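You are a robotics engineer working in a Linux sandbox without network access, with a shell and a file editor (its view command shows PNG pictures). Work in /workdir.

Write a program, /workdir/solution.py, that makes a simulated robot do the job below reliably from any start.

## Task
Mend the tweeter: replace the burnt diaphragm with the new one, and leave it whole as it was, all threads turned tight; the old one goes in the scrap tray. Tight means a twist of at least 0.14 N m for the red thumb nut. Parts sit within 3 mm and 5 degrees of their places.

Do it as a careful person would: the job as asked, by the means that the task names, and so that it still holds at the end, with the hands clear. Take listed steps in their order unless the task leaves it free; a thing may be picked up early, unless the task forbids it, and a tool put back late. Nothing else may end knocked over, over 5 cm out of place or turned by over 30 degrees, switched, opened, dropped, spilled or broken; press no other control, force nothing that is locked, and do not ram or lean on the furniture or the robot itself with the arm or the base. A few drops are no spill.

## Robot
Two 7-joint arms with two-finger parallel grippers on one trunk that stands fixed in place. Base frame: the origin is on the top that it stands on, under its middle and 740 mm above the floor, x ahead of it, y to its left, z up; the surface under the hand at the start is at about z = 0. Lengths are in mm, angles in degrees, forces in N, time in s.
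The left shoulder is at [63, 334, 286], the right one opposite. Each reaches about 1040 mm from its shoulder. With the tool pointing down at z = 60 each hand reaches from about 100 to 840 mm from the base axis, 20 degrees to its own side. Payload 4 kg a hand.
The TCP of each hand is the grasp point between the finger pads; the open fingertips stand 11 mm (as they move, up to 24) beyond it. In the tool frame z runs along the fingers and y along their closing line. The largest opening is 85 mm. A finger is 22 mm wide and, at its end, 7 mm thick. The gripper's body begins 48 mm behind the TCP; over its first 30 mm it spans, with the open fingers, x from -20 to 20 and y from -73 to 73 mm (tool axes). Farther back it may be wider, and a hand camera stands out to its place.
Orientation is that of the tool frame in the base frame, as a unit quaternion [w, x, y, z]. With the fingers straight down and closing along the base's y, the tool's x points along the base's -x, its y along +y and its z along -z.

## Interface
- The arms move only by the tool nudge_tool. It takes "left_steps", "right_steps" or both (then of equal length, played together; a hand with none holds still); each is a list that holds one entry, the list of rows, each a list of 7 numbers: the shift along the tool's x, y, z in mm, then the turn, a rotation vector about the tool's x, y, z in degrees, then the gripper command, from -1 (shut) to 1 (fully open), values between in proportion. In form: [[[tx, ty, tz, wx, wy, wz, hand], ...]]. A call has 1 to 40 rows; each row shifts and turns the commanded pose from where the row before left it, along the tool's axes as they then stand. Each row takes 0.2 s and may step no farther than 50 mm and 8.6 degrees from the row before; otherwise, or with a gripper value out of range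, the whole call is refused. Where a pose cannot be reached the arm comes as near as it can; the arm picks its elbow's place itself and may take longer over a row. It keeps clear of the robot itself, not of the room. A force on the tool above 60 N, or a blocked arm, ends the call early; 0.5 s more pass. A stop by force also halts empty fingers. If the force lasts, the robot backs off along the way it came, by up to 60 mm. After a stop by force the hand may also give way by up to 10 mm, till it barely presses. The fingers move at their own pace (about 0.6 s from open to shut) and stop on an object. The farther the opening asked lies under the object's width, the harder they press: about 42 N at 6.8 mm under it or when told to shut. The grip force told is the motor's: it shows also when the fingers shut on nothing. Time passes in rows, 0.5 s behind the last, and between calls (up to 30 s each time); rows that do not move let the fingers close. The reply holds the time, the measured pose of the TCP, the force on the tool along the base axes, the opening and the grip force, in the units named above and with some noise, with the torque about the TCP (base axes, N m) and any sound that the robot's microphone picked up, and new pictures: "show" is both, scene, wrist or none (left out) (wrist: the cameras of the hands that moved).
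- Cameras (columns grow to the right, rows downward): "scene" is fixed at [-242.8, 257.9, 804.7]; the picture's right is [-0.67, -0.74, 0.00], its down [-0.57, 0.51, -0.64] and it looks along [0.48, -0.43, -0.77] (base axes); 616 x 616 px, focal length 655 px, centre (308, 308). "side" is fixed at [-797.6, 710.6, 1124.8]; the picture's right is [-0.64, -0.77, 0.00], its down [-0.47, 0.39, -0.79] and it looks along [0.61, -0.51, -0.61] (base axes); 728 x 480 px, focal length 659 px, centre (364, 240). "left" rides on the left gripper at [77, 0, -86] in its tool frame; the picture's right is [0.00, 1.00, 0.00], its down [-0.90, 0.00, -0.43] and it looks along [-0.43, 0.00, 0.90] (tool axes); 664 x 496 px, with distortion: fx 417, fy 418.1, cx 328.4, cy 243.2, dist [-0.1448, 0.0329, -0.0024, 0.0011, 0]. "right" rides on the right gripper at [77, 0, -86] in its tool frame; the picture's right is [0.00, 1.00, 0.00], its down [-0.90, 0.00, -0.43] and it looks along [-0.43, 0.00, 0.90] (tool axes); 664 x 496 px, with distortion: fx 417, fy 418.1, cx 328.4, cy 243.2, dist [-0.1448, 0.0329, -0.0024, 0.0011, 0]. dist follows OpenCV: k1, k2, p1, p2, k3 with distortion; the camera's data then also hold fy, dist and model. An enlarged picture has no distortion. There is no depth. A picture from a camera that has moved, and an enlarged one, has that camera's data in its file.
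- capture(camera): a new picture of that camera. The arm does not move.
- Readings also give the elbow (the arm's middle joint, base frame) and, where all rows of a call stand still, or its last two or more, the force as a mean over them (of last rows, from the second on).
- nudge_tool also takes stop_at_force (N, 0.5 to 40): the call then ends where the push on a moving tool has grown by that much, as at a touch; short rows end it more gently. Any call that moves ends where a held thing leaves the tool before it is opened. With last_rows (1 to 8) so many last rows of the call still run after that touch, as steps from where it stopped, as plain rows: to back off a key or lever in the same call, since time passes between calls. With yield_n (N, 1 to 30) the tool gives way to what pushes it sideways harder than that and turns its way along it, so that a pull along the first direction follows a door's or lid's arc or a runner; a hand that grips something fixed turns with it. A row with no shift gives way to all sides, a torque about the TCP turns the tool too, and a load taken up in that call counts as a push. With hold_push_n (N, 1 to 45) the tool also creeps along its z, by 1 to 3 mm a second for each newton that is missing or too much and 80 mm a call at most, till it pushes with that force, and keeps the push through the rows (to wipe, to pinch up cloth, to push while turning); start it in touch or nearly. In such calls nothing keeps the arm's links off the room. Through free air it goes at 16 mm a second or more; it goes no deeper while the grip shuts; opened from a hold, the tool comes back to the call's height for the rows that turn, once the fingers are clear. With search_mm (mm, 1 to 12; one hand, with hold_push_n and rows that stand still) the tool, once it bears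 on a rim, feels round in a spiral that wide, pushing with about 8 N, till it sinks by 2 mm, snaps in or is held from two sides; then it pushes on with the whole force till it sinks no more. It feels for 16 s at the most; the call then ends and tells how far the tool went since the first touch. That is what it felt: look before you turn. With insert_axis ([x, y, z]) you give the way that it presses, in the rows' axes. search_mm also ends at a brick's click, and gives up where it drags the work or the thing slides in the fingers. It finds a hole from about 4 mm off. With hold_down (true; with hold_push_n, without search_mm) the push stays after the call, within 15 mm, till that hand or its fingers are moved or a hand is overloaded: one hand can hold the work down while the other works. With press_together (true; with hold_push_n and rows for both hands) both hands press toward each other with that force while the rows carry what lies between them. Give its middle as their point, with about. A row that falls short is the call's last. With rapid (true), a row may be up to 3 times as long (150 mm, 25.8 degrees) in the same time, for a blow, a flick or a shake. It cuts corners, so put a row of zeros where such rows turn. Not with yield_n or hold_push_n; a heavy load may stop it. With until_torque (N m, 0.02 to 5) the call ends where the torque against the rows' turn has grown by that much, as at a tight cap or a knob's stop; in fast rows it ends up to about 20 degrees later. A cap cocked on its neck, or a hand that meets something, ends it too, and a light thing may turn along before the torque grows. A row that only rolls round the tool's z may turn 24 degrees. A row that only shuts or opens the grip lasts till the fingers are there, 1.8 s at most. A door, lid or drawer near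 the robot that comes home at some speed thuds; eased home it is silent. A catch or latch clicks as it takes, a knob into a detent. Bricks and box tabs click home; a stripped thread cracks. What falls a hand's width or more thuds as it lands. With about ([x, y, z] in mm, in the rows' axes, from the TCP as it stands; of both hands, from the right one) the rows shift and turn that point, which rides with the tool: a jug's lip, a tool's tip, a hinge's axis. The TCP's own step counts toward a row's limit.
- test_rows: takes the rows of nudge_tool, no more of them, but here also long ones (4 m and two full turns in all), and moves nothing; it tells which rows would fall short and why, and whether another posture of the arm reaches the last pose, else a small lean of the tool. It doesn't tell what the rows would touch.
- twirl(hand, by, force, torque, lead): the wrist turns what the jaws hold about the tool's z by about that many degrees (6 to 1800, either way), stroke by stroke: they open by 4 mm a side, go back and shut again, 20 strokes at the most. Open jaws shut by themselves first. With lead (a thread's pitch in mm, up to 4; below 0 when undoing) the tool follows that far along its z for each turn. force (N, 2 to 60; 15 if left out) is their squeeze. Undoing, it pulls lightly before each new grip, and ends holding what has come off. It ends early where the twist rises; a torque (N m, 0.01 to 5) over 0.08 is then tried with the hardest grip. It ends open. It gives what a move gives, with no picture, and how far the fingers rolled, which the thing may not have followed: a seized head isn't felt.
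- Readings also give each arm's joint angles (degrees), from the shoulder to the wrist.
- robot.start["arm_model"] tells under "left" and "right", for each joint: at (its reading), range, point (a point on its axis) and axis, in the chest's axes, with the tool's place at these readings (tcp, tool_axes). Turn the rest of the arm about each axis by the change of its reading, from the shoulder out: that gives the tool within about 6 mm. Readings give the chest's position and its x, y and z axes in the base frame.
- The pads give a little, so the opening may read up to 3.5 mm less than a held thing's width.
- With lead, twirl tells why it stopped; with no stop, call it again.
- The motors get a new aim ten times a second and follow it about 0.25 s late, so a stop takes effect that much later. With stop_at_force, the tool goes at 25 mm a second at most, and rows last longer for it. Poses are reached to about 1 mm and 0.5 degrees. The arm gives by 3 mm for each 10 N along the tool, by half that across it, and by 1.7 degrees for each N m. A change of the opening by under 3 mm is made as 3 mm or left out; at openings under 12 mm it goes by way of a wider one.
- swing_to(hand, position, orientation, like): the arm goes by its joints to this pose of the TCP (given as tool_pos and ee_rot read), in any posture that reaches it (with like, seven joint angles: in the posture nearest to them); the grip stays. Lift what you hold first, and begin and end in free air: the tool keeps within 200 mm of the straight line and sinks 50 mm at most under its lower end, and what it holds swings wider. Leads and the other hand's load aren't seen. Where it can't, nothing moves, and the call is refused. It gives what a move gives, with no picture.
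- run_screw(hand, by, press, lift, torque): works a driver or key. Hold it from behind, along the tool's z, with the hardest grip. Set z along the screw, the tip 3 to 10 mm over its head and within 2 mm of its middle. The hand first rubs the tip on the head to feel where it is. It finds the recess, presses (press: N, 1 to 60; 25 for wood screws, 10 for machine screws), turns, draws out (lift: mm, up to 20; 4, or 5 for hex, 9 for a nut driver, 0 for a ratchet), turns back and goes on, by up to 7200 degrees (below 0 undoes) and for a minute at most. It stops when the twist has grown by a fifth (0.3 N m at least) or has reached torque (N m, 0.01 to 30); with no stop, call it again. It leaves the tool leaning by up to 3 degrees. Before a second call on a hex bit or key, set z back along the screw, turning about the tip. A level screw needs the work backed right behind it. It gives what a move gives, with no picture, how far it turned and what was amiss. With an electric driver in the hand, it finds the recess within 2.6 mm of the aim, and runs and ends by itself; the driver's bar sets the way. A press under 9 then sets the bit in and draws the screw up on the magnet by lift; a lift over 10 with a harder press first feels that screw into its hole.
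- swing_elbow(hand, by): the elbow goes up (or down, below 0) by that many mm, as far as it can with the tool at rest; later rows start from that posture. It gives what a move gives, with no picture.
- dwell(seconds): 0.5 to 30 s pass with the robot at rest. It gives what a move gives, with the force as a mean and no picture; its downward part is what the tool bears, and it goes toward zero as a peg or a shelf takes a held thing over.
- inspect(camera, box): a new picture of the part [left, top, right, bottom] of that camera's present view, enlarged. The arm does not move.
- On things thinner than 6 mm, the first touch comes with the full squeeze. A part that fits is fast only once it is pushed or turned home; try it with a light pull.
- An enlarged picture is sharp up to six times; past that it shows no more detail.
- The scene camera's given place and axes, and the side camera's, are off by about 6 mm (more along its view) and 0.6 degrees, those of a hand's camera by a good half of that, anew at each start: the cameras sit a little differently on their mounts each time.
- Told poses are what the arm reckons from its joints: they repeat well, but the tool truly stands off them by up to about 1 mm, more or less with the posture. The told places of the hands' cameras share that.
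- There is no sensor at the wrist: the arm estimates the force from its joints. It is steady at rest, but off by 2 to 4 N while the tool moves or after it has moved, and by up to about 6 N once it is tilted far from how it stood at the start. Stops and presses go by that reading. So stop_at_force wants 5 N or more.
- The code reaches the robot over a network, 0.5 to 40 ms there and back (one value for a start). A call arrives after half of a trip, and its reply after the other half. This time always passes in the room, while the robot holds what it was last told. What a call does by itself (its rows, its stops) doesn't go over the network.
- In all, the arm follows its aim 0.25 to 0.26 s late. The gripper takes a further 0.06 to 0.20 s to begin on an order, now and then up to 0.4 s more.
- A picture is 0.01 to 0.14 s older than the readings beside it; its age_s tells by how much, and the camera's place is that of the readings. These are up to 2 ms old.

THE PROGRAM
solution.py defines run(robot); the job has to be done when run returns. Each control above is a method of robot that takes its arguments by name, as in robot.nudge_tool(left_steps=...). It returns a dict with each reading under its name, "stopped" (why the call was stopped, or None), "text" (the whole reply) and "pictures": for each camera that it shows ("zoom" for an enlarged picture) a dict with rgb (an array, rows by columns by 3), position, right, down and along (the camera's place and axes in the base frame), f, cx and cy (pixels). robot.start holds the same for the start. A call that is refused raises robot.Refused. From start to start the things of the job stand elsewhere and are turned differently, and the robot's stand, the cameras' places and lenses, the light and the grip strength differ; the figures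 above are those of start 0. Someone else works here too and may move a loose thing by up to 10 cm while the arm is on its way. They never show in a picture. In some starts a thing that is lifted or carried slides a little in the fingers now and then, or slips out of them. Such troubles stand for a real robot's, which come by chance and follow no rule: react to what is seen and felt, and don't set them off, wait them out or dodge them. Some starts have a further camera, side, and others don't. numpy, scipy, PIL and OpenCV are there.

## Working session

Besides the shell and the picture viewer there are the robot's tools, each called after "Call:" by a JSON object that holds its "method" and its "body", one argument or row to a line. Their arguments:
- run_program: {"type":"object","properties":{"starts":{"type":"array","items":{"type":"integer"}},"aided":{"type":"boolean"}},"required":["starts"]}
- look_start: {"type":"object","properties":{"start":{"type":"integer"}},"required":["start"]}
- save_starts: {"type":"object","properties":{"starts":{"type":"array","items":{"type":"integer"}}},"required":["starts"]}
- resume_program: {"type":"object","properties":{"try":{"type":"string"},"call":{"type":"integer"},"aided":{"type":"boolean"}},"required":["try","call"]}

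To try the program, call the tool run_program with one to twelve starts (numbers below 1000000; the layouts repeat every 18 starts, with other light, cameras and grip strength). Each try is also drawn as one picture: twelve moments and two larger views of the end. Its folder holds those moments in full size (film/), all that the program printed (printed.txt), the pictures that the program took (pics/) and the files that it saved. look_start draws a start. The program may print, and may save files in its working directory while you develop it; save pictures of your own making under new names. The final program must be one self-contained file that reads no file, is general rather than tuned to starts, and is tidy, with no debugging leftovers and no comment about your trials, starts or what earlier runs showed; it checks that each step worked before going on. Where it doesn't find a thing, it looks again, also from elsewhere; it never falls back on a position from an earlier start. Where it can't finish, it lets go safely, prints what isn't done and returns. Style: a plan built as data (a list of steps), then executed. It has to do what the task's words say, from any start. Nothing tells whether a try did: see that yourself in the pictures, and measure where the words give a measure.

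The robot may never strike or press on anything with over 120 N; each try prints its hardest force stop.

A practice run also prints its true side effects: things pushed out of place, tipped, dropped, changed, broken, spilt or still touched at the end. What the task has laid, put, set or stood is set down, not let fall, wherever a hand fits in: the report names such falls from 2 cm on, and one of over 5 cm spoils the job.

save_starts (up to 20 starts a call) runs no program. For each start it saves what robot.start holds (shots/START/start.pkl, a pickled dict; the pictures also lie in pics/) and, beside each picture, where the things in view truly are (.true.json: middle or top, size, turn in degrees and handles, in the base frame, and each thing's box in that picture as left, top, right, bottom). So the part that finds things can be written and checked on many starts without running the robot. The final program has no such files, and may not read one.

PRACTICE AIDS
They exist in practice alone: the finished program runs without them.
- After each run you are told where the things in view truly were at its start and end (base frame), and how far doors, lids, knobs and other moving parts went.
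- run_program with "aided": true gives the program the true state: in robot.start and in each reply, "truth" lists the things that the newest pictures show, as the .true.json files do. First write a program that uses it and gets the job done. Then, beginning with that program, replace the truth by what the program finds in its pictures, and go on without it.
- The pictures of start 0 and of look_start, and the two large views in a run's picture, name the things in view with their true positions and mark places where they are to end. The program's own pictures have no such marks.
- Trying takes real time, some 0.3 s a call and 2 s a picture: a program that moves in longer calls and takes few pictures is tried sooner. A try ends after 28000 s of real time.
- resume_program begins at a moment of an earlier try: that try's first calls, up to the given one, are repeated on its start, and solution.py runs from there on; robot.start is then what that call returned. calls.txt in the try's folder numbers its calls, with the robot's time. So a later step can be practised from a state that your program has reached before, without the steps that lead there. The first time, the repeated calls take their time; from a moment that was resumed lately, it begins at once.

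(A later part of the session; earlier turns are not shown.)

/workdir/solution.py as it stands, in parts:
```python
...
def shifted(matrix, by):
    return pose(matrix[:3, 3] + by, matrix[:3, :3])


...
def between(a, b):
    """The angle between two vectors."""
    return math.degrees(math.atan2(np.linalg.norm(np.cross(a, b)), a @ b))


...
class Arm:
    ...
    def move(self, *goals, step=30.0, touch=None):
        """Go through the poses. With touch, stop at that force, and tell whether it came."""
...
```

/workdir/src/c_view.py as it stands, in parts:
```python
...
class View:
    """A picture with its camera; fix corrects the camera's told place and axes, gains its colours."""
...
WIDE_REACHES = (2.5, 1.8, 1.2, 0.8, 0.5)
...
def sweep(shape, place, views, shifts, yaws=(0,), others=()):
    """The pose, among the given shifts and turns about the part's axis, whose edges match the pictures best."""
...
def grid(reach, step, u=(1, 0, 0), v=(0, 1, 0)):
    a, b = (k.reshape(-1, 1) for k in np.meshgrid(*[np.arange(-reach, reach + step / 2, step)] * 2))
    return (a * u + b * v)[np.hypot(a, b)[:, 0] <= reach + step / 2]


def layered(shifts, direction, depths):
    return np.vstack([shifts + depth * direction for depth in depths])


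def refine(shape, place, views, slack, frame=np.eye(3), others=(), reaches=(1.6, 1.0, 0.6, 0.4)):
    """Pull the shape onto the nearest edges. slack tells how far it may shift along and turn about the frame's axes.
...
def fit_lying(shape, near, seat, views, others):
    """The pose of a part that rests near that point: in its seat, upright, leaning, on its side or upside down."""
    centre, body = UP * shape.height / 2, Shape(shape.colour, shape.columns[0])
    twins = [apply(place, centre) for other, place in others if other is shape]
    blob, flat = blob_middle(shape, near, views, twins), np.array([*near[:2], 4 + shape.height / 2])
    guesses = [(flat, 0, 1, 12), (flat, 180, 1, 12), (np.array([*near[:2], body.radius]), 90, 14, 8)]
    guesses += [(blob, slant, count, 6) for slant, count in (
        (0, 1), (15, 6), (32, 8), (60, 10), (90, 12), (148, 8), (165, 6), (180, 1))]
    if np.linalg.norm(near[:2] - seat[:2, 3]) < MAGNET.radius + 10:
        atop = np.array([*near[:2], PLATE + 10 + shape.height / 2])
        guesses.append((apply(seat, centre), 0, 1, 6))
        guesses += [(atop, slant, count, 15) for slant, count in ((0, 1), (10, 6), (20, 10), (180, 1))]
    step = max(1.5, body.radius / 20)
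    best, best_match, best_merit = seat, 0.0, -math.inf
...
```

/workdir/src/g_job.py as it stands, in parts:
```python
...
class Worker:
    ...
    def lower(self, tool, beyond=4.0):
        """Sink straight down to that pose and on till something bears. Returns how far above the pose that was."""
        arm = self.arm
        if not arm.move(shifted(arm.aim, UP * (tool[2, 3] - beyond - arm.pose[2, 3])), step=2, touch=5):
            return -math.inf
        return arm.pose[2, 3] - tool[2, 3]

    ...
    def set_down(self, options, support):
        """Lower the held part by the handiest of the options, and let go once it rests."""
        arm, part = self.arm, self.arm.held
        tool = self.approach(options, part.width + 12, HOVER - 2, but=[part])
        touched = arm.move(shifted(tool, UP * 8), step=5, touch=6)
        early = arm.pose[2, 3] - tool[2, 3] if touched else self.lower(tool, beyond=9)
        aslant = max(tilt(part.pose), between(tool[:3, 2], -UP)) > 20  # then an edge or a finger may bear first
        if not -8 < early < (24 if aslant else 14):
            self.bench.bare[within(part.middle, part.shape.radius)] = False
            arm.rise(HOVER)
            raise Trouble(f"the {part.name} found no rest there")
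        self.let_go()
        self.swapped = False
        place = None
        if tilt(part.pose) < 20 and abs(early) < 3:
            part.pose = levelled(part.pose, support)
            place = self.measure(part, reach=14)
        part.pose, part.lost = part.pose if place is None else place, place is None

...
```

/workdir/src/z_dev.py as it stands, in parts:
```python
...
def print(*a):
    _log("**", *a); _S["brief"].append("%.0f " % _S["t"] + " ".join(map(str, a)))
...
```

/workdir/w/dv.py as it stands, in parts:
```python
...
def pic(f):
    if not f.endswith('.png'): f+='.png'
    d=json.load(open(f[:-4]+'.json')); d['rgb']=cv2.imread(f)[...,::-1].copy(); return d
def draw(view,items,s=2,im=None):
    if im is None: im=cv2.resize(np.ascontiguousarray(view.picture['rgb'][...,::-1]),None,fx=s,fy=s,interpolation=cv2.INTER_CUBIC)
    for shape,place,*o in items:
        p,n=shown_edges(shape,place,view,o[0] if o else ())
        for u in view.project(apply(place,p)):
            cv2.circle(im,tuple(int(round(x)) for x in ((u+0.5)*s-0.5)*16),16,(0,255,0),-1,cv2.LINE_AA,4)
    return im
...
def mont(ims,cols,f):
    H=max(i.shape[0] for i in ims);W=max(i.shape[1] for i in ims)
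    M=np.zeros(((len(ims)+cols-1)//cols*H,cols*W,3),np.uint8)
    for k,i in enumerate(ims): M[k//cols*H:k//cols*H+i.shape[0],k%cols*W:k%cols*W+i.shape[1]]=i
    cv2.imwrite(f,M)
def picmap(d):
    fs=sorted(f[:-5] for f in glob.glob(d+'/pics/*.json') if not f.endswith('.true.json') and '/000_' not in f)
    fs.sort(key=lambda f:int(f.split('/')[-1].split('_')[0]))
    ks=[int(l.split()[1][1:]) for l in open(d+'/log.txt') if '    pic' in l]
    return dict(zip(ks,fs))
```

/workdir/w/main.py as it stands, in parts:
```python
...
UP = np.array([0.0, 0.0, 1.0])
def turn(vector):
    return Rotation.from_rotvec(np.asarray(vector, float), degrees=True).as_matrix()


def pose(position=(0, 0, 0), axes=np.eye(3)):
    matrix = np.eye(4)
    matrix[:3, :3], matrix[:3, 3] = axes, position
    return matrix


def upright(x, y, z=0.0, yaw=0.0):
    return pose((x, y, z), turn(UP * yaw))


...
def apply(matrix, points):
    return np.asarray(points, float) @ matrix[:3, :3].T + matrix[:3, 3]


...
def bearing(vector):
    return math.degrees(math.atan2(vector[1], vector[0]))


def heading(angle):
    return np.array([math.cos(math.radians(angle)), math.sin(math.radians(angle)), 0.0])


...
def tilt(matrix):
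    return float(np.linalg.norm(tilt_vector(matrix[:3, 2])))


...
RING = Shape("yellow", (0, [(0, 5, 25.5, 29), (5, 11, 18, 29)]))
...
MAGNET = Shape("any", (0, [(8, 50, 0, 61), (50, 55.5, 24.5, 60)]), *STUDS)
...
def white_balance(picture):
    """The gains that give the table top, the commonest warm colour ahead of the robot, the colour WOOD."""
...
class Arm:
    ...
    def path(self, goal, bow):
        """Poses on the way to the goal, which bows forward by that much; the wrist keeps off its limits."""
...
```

```bash
cd /workdir; grep -n -B8 -m1 'lying RING' runs/026_start82/log.txt | cut -c1-150; ls runs/026_start82/pics | grep zoom.png | tr '\n' ' '; cat w/t24.py | head -40
```

```text
416- 494.7 #266  >find clamp ring
417- 494.7 #266  >examine clamp ring [376.63, -166.46, 36.66] yaw 102.9 tilt 89.6
418- 499.6 #268     nudge l 16 [369.5, -153.1, 94.9] F [1.2, -1.3, 0.4] g 85.2 0.1 q [77, 51, 38, 76, -33, 64, 23]  
419- 499.6 #268   approach left [ 369.  -152.8   94.4] twist 0 lean 0
420- 499.6 #269     pic inspect {'camera': 'left', 'box': [116, 56, 540, 374]}
421- 503.9 #271     nudge l 16 [369.1, -168.7, 94.5] F [1.6, 0.3, -0.1] g 85.2 0.1 q [85, 59, 59, 74, -50, 74, -69]  
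422- 503.9 #271   approach left [ 368.3 -168.8   94.4] twist 101 lean 0
423- 503.9 #272     pic inspect {'camera': 'left', 'box': [114, 57, 538, 375]}
424: 503.9 #272   lying RING from [ 375.4 -161.1    8. ] [372.61, -152.32, 28.89] yaw 4.0 tilt 91.7 match 0.27
016_zoom.png 020_zoom.png 025_zoom.png 030_zoom.png 046_zoom.png 050_zoom.png 054_zoom.png 113_zoom.png 125_zoom.png 130_zoom.png 134_zoom.png 138_zoom.png 143_zoom.png 164_zoom.png 216_zoom.png 219_zoom.png 231_zoom.png 234_zoom.png 246_zoom.png 249_zoom.png 263_zoom.png 278_zoom.png 281_zoom.png 289_zoom.png 290_zoom.png 302_zoom.png 305_zoom.png 308_zoom.png 311_zoom.png 318_zoom.png 321_zoom.png 325_zoom.png 328_zoom.png 336_zoom.png 339_zoom.png 343_zoom.png 346_zoom.png 368_zoom.png 371_zoom.png 387_zoom.png 390_zoom.png 394_zoom.png 397_zoom.png 405_zoom.png 408_zoom.png 415_zoom.png 418_zoom.png 421_zoom.png 424_zoom.png 432_zoom.png 435_zoom.png 438_zoom.png 441_zoom.png 457_zoom.png 460_zoom.png 463_zoom.png 466_zoom.png 476_zoom.png 479_zoom.png 494_zoom.png 498_zoom.png 501_zoom.png 504_zoom.png 511_zoom.png 514_zoom.png import sys; sys.path.insert(0,'w')
from dv import *
import main
R=pickle.load(open('w/cands.pkl','rb'))
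def room(shape,place,T,depth):
    rims=apply(place,shape.rims)
    return rims[:,2].min()>-3 and not MAGNET.contains(apply(inverse(T),rims),depth).mean()>0.02
for depth in (2.5,3,3.5,4,5):
  out=[]
  for p,b0 in ((1,.3),(.5,.4)):
    ok=0
    for c,rec in R:
        shape=getattr(main,c['sh']); tr=c['tr']
        rec=[r for r in rec if r[3]>.35 and room(shape,r[0],c['T'],depth)]
        if not rec: continue
        b=max(rec,key=lambda r:r[2]**p*(r[1]-b0-.003*min(tilt(r[0]),15)))
        ok+=np.linalg.norm(apply(b[0],UP*shape.height/2)-tr[0])<6 and abs(tilt(b[0])-tr[1])<6
    out.append(ok)
  print(depth,out)
```

```bash
cd /workdir; python3 -c "
from PIL import Image
a=Image.open('runs/026_start82/pics/278_zoom.png');b=Image.open('runs/026_start82/pics/281_zoom.png')
o=Image.new('RGB',(a.width+b.width,a.height));o.paste(a,(0,0));o.paste(b,(a.width,0));o.save('w/o.png');print(o.size)"; cat w/dv.py; grep -n -m6 calib runs/026_start82/log.txt; cat w/t23.py | head -50
```

```text
(1328, 498)
import sys,json,glob,os,pickle
import numpy as np,cv2
np.set_printoptions(precision=2,suppress=True,linewidth=200)
src=''.join(open(f).read() for f in sorted(glob.glob('/workdir/src/[a-y]_*.py')))
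open('/workdir/w/main.py','w').write(src)
sys.path.insert(0,'/workdir/w')
from main import *
def pic(f):
    if not f.endswith('.png'): f+='.png'
    d=json.load(open(f[:-4]+'.json')); d['rgb']=cv2.imread(f)[...,::-1].copy(); return d
def draw(view,items,s=2,im=None):
    if im is None: im=cv2.resize(np.ascontiguousarray(view.picture['rgb'][...,::-1]),None,fx=s,fy=s,interpolation=cv2.INTER_CUBIC)
    for shape,place,*o in items:
        p,n=shown_edges(shape,place,view,o[0] if o else ())
        for u in view.project(apply(place,p)):
            cv2.circle(im,tuple(int(round(x)) for x in ((u+0.5)*s-0.5)*16),16,(0,255,0),-1,cv2.LINE_AA,4)
    return im
def crop(im,view,P,r,s=2,out=600):
    u=(view.project(P)+.5)*s; h=r*view.scale(P)*s
    M=np.array([[out/2/h,0,out/2-u[0]*out/2/h],[0,out/2/h,out/2-u[1]*out/2/h]])
    return cv2.warpAffine(im,M,(out,out),flags=cv2.INTER_CUBIC)
def mont(ims,cols,f):
    H=max(i.shape[0] for i in ims);W=max(i.shape[1] for i in ims)
    M=np.zeros(((len(ims)+cols-1)//cols*H,cols*W,3),np.uint8)
    for k,i in enumerate(ims): M[k//cols*H:k//cols*H+i.shape[0],k%cols*W:k%cols*W+i.shape[1]]=i
    cv2.imwrite(f,M)
def picmap(d):
    fs=sorted(f[:-5] for f in glob.glob(d+'/pics/*.json') if not f.endswith('.true.json') and '/000_' not in f)
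    fs.sort(key=lambda f:int(f.split('/')[-1].split('_')[0]))
    ks=[int(l.split()[1][1:]) for l in open(d+'/log.txt') if '    pic' in l]
    return dict(zip(ks,fs))
19:  24.4 #13   calib [0.01, -0.02, 9.18, -0.01, 0.0, 0.0] [211.33, -107.68, 0.0] yaw 112.6 tilt 0.0 miss 0.2
25:  28.1 #17   calib [-0.01, -2.28, 9.39, 0.12, -0.34, -0.04] [214.29, -109.87, 0.0] yaw 112.6 tilt 0.0 miss 0.4
31:  31.4 #21   calib [0.54, -2.5, 9.37, 0.12, -0.34, -0.04] [213.84, -110.29, 0.0] yaw 112.6 tilt 0.0 miss 0.3
37:  36.6 #25   calib [0.7, -2.31, 9.45, 0.16, -0.33, -0.03] [213.66, -110.39, 0.0] yaw 112.6 tilt 0.0 miss 0.5
151: 210.1 #101   calib [0.0, 0.02, -3.75, -0.03, -0.0, -0.0] [210.32, -110.95, 0.0] yaw 113.0 tilt 0.0 miss 0.2
157: 217.9 #105   calib [-2.07, -0.91, -1.85, -0.18, 0.7, -0.0] [212.48, -110.06, 0.0] yaw 113.1 tilt 0.0 miss 3.7
import sys; sys.path.insert(0,'w')
from t14 import *
R=pickle.load(open('w/cands.pkl','rb'))
for c,rec in R:
    shape,V,seat,others=setup(c); tr=c['tr']
    if np.linalg.norm(tr[0]-apply(seat,UP*shape.height/2))>8 or shape is NUT: continue
    body=Shape(shape.colour,shape.columns[0]); o=''
    for step,reach,reaches in ((1.5,6,WIDE_REACHES),(1.5,6,WIDE_REACHES[2:]),(.6,6,WIDE_REACHES),(.6,6,(1.6,1,.6,.4)),(.6,6,WIDE_REACHES[2:])):
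        p=sweep(body,pose(seat[:3,3]),V,layered(grid(reach*step,step),UP,np.arange(-5,6)*step),others=others)
        q,m=refine(body,p,V,(4,4,4,12,12,0),np.eye(3),others,reaches)
        o+=' | z%.1f>%.1f t%.0f m%.2f'%(p[2,3]-seat[2,3],q[2,3]-seat[2,3],tilt(q),m)
    print(c['d'][5:],c['k'],c['sh'][:4],'t%.0f'%tr[1],o)
```

View /workdir/w/o.png

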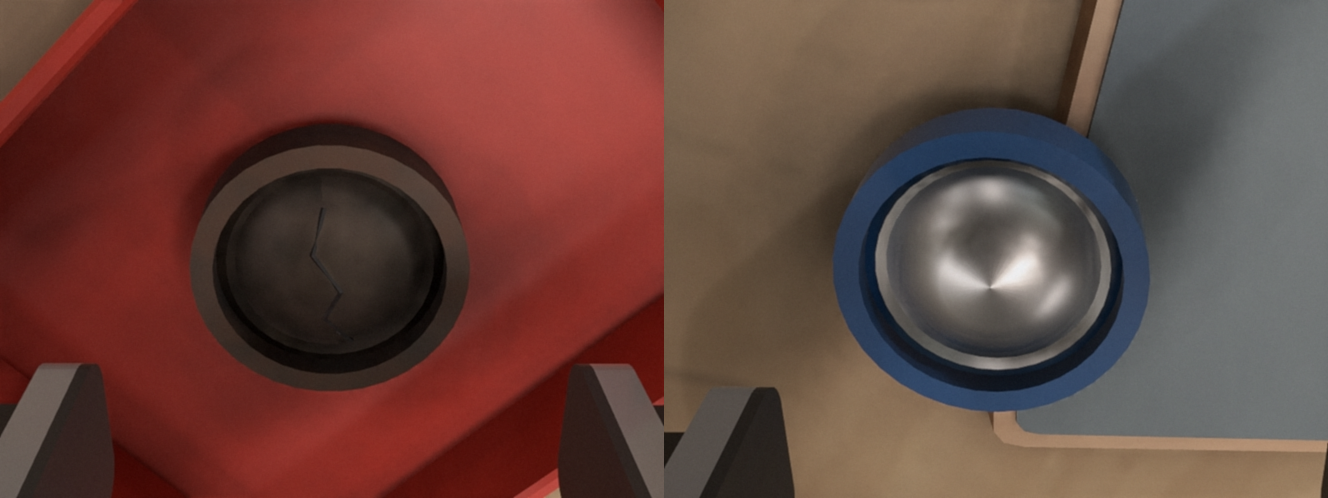

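```bash
cd /workdir; cat > w/t25.py <<'E'
import sys; sys.path.insert(0,'w')
from dv import *
import time
d='runs/026_start82'; M=picmap(d)
fix=np.array([0.7,-2.31,9.45,0.16,-0.33,-0.03]); g=white_balance(pic(M[min(k for k in M if M[k].endswith('left'))]))
V=[View(pic(M[k]),fix,g) for k in (269,272)]
T=upright(213.66,-110.39,0,112.6)
others=[(MAGNET,T)]
t=time.time(); p,m=fit_lying(RING,np.array([375.4,-161.1,8]),T@upright(0,0,61),V,others); print(p[:3,3],tilt(p),bearing(p[:3,2]),m,time.time()-t)
c=UP*5.5
best=[]
for b in range(0,360,6):
    ax=turn(heading(b+90)*90)
    q=sweep(RING,pose(np.array([373,-160,29])-ax@c,ax),V,layered(grid(6,1),UP,(-1,0,1)))
    q,mm=refine(RING,q,V,(4,4,4,12,12,0),ax,others,WIDE_REACHES); best.append((mm,b,q))
best.sort(key=lambda x:-x[0])
for mm,b,q in best[:12]: print(b,round(mm,2),apply(q,c),round(bearing(q[:3,2])),round(tilt(q)))
mont([draw(v,[(RING,p)],1) for v in V]+[draw(v,[(RING,best[0][2])],1) for v in V],2,'w/o.png')
E
python3 w/t25.py
```

```text
[ 372.4  -152.15   28.69] 91.11297011509573 -86.81243278460465 0.2718600953895072 14.131061315536499
102 0.9 [ 373.39 -160.89   29.06] 102 90
108 0.89 [ 373.39 -160.88   29.06] 102 90
96 0.89 [ 373.4  -160.89   29.05] 102 90
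282 0.56 [ 373.38 -160.88   29.  ] -78 90
288 0.5 [ 373.5  -161.44   28.99] -77 89
114 0.29 [ 373.7  -162.92   29.47] 108 91
276 0.27 [ 373.17 -158.1    29.05] -85 92
270 0.27 [ 372.65 -157.79   28.12] -86 92
294 0.25 [ 372.61 -159.16   29.3 ] -68 90
90 0.24 [ 373.42 -163.85   27.41] 91 89
306 0.23 [ 373.13 -160.53   28.78] -56 87
84 0.2 [ 372.3  -165.2    26.16] 86 89
```

View /workdir/w/o.png

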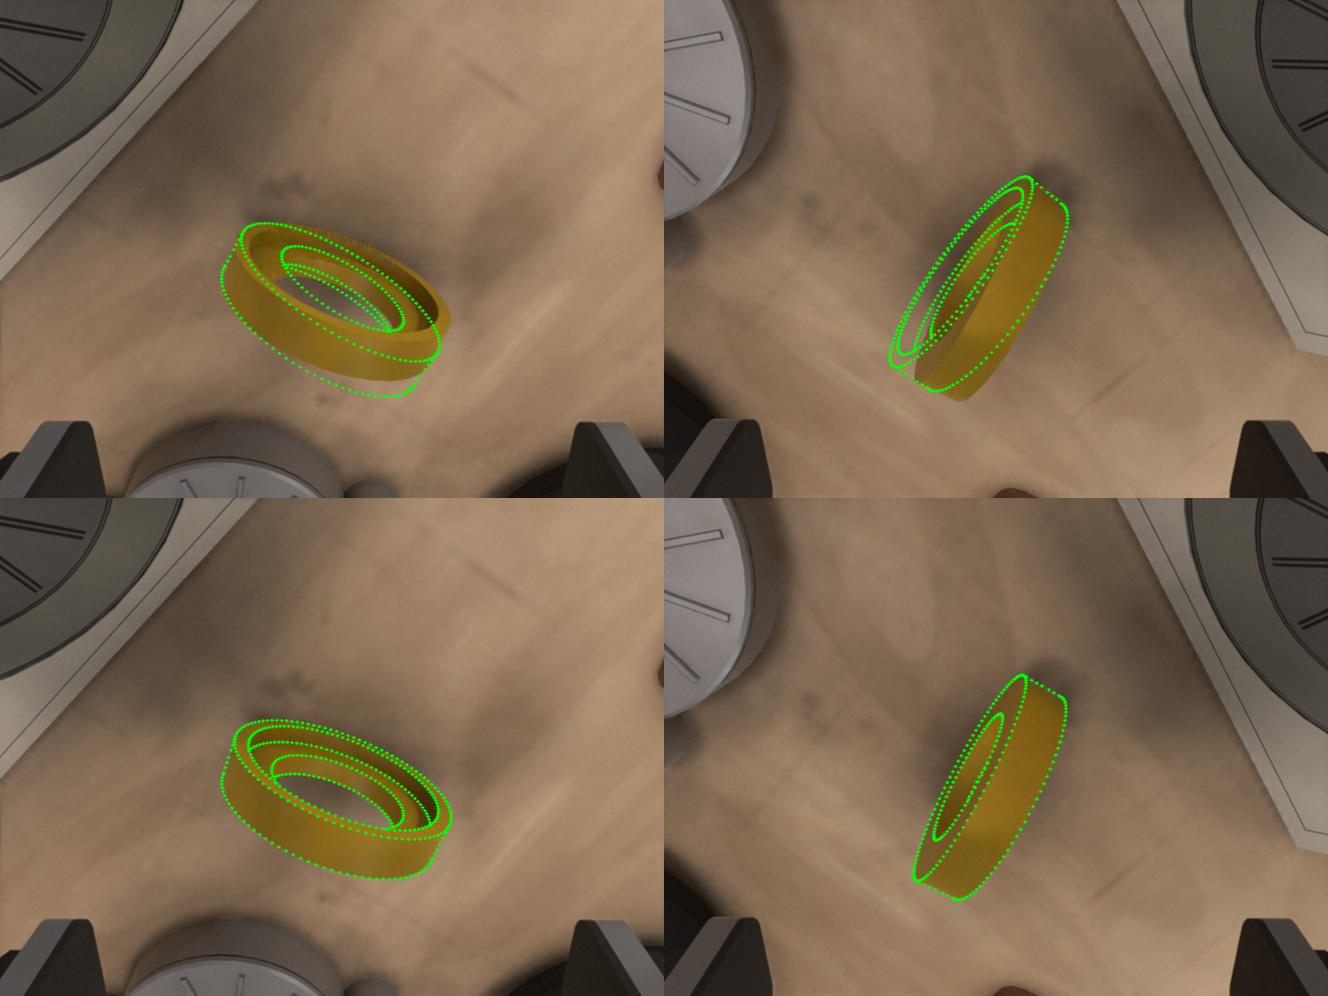

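```bash
cd /workdir; sed -i 's/body.radius\]), 90, 14, 8)\]/body.radius]), 90, 30, 8)]/' src/c_view.py; python3 w/t25.py | head -1; for d in 026_start79 026_start81 026_start82 026_start83 026_start84; do echo $d; grep -E -A6 'approach.*lean (5[0-9]|6[0-9])' runs/$d/log.txt | grep -E 'approach|TOUCH|let_go|lower' | cut -c1-170; done
```

```text
[ 374.58 -166.26   29.07] 90.09005544401741 102.45407911234324 0.9001584786053882 17.327295780181885
026_start79
 278.5 #144   approach left [372.7 -67.8  17.7] twist 21 lean 60
 281.7 #146     nudge l 8 [375.3, -70.9, 21.4] F [6.2, 4.3, -0.2] g 22.0 38.9 q [91, 68, 25, 136, -28, -64, -36] TOUCH 
 281.7 #146   lower 3.69
 281.7 #146   let_go first nut [401.04, -86.84, 14.85] yaw 116.2 tilt 89.8
 466.9 #240   approach right [407.7  94.   33.6] twist 0 lean 60
 471.2 #242     nudge r 9 [407.3, 94.7, 31.1] F [0.4, -0.4, -0.6] g 56.0 24.1 q [47, 62, -5, 135, -1, -76, 4] TOUCH 
 471.2 #242   lower -2.54
 471.2 #242   let_go clamp ring [423.07, 113.99, 26.4] yaw 124.4 tilt 89.8
 666.0 #334   approach left [365.6   2.7  10.1] twist -41 lean 58
 668.2 #335     nudge l 7 [366.3, 2.4, 20.1] F [2.7, 0.0, -3.0] g 56.0 25.7 q [-26, 81, -52, 130, 25, -16, 73] TOUCH 
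 668.2 #335   let_go clamp ring [366.72, -8.33, 10.0] yaw 32.4 tilt 0.1
 833.5 #429   approach left [ 309.5 -125.3   14.1] twist -21 lean 58
 836.6 #431     nudge l 9 [310.3, -124.6, 22.2] F [3.6, -0.5, -2.9] g 21.7 33.8 q [11, 74, -41, 133, 17, -51, 54] TOUCH 
 836.6 #431   lower 8.06
 836.6 #431   let_go first nut [312.89, -142.38, 8.22] yaw -94.7 tilt 0.5
026_start81
 261.4 #132   approach left [342.5 -83.9  17.6] twist -21 lean 60
 264.8 #134     nudge l 9 [341.8, -83.9, 21.9] F [-0.9, -1.8, 4.4] g 21.1 22.2 q [-6, 87, -54, 135, 7, -50, 79] TOUCH 
 264.8 #134   lower 4.34
 264.8 #134   let_go first nut [348.66, -113.29, 14.94] yaw -6.2 tilt 89.8
 426.2 #222   approach left [ 320.3 -126.    33.1] twist -0 lean 60
 428.3 #223     nudge l 8 [319.0, -126.8, 52.9] F [-0.3, -1.3, 1.4] g 58.1 21.7 q [48, 60, -15, 140, -3, -78, 14] TOUCH 
 428.3 #223   let_go clamp ring [331.31, -148.67, 48.68] yaw 119.6 tilt 89.6
 560.0 #292   approach left [ 320.4 -126.2   33.8] twist -0 lean 58
 562.3 #293     nudge l 8 [319.8, -127.2, 49.6] F [-2.2, 0.3, 2.0] g 56.1 17.7 q [44, 61, -21, 139, -5, -76, 20] TOUCH 
 562.3 #293   let_go clamp ring [326.61, -139.26, 44.79] yaw 58.8 tilt 90.2
026_start82
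 246.2 #123   approach right [404.1  63.8  17.4] twist -0 lean 60
 249.7 #125     nudge r 9 [404.9, 63.3, 21.6] F [1.0, 1.3, 3.3] g 21.6 33.8 q [68, 68, 24, 139, 4, -85, -24] TOUCH 
 249.7 #125   lower 4.23
 249.7 #125   let_go first nut [424.99, 86.42, 15.0] yaw 96.5 tilt 90.2
 433.6 #219   approach left [ 370.7 -141.9   33.4] twist -21 lean 60
 436.8 #221     nudge l 9 [371.0, -142.0, 41.2] F [0.6, -0.4, 2.5] g 58.0 34.5 q [62, 62, 29, 128, -142, 79, 161] TOUCH 
 436.8 #221   lower 7.81
 436.8 #221   let_go clamp ring [376.63, -166.46, 36.66] yaw 102.9 tilt 89.6
026_start83
 194.6 #100   approach right [ 539.7 -254.8   18.9] twist -21 lean 60
 198.0 #102     nudge r 9 [540.0, -255.6, 23.0] F [-0.1, -1.8, 2.3] g 21.7 30.9 q [6, 72, -30, 138, 142, 98, -171] TOUCH 
 198.0 #102   lower 4.11
 198.0 #102   let_go first nut [570.65, -262.17, 14.77] yaw 61.1 tilt 89.7
 360.2 #190   approach right [ 554.4 -256.    34.1] twist -21 lean 60
 362.4 #191     nudge r 8 [556.6, -256.4, 49.4] F [2.3, -0.8, 0.1] g 56.0 21.7 q [4, 66, -32, 138, 141, 93, -168] TOUCH 
 362.4 #191   let_go clamp ring [580.62, -261.52, 44.5] yaw 7.2 tilt 90.4
 596.2 #328   approach right [356.8  16.5  14. ] twist -41 lean 57
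 599.2 #330     nudge r 10 [361.1, 16.9, 23.6] F [-1.6, -1.3, 2.3] g 21.7 30.5 q [89, 59, 9, 130, -69, -52, -12] TOUCH 
 599.2 #330   lower 9.56
 599.2 #330   let_go first nut [379.37, 19.32, 9.59] yaw 72.0 tilt 0.1
026_start84
 240.4 #118   approach right [371.7 187.6  17.4] twist -0 lean 60
 242.4 #119     nudge r 7 [371.2, 187.0, 34.2] F [-0.2, 1.0, 1.7] g 21.6 23.6 q [48, 61, -14, 125, -3, -65, 14] TOUCH 
 242.4 #119   let_go first nut [386.78, 213.0, 27.45] yaw 86.5 tilt 90.1
 602.7 #301   approach left [351.7 -61.3  33.5] twist -21 lean 60
 606.6 #303     nudge l 9 [351.5, -61.6, 33.6] F [1.0, 2.1, -0.4] g 57.2 23.0 q [9, 69, -28, 139, 28, -62, 41] TOUCH 
 606.6 #303   lower 0.14
 606.6 #303   let_go clamp ring [358.29, -85.59, 29.33] yaw 22.9 tilt 90.3
 847.8 #430   approach left [355.2 -73.7  19.7] twist -20 lean 66
 849.9 #431     nudge l 8 [355.6, -73.9, 36.7] F [1.9, -0.5, -0.5] g 57.7 23.0 q [8, 74, -28, 137, 33, -68, 42] TOUCH 
 849.9 #431   let_go clamp ring [356.77, -78.0, 28.77] yaw -112.0 tilt 24.0
 984.3 #506   approach left [278.8 -18.1  13.5] twist -42 lean 57
 986.3 #507     nudge l 8 [279.3, -19.2, 28.7] F [2.0, 0.6, 0.2] g 22.1 27.2 q [-15, 76, -47, 136, 34, -20, 64] TOUCH 
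 986.3 #507   let_go first nut [276.68, -36.16, 15.22] yaw 21.0 tilt 0.1
```

```bash
cd /workdir; python3 - <<'E'
def sub(f, a, b):
    s = open(f).read(); assert s.count(a) == 1, (f, a, s.count(a)); open(f, "w").write(s.replace(a, b))
sub("src/g_job.py", """        touched = arm.move(shifted(tool, UP * 8), step=5, touch=6)
        early = arm.pose[2, 3] - tool[2, 3] if touched else self.lower(tool, beyond=9)
        aslant = max(tilt(part.pose), between(tool[:3, 2], -UP)) > 20  # then an edge or a finger may bear first
""", """        aslant = max(tilt(part.pose), between(tool[:3, 2], -UP)) > 20  # then an edge or a finger may bear first
        touched = arm.move(shifted(tool, UP * 8), step=5, touch=9 if aslant else 6)
        early = arm.pose[2, 3] - tool[2, 3] if touched else self.lower(tool, beyond=9)
""")
E
w/build final; awk 'length > 120' solution.py; python3 w/unused.py; rm -rf bak/v10; mkdir -p bak/v10; cp -r src bak/v10/; cp solution.py bak/v10/final.py
```

```text
1755 solution.py
never loaded ['__init__', '_', 'run']
[]
```

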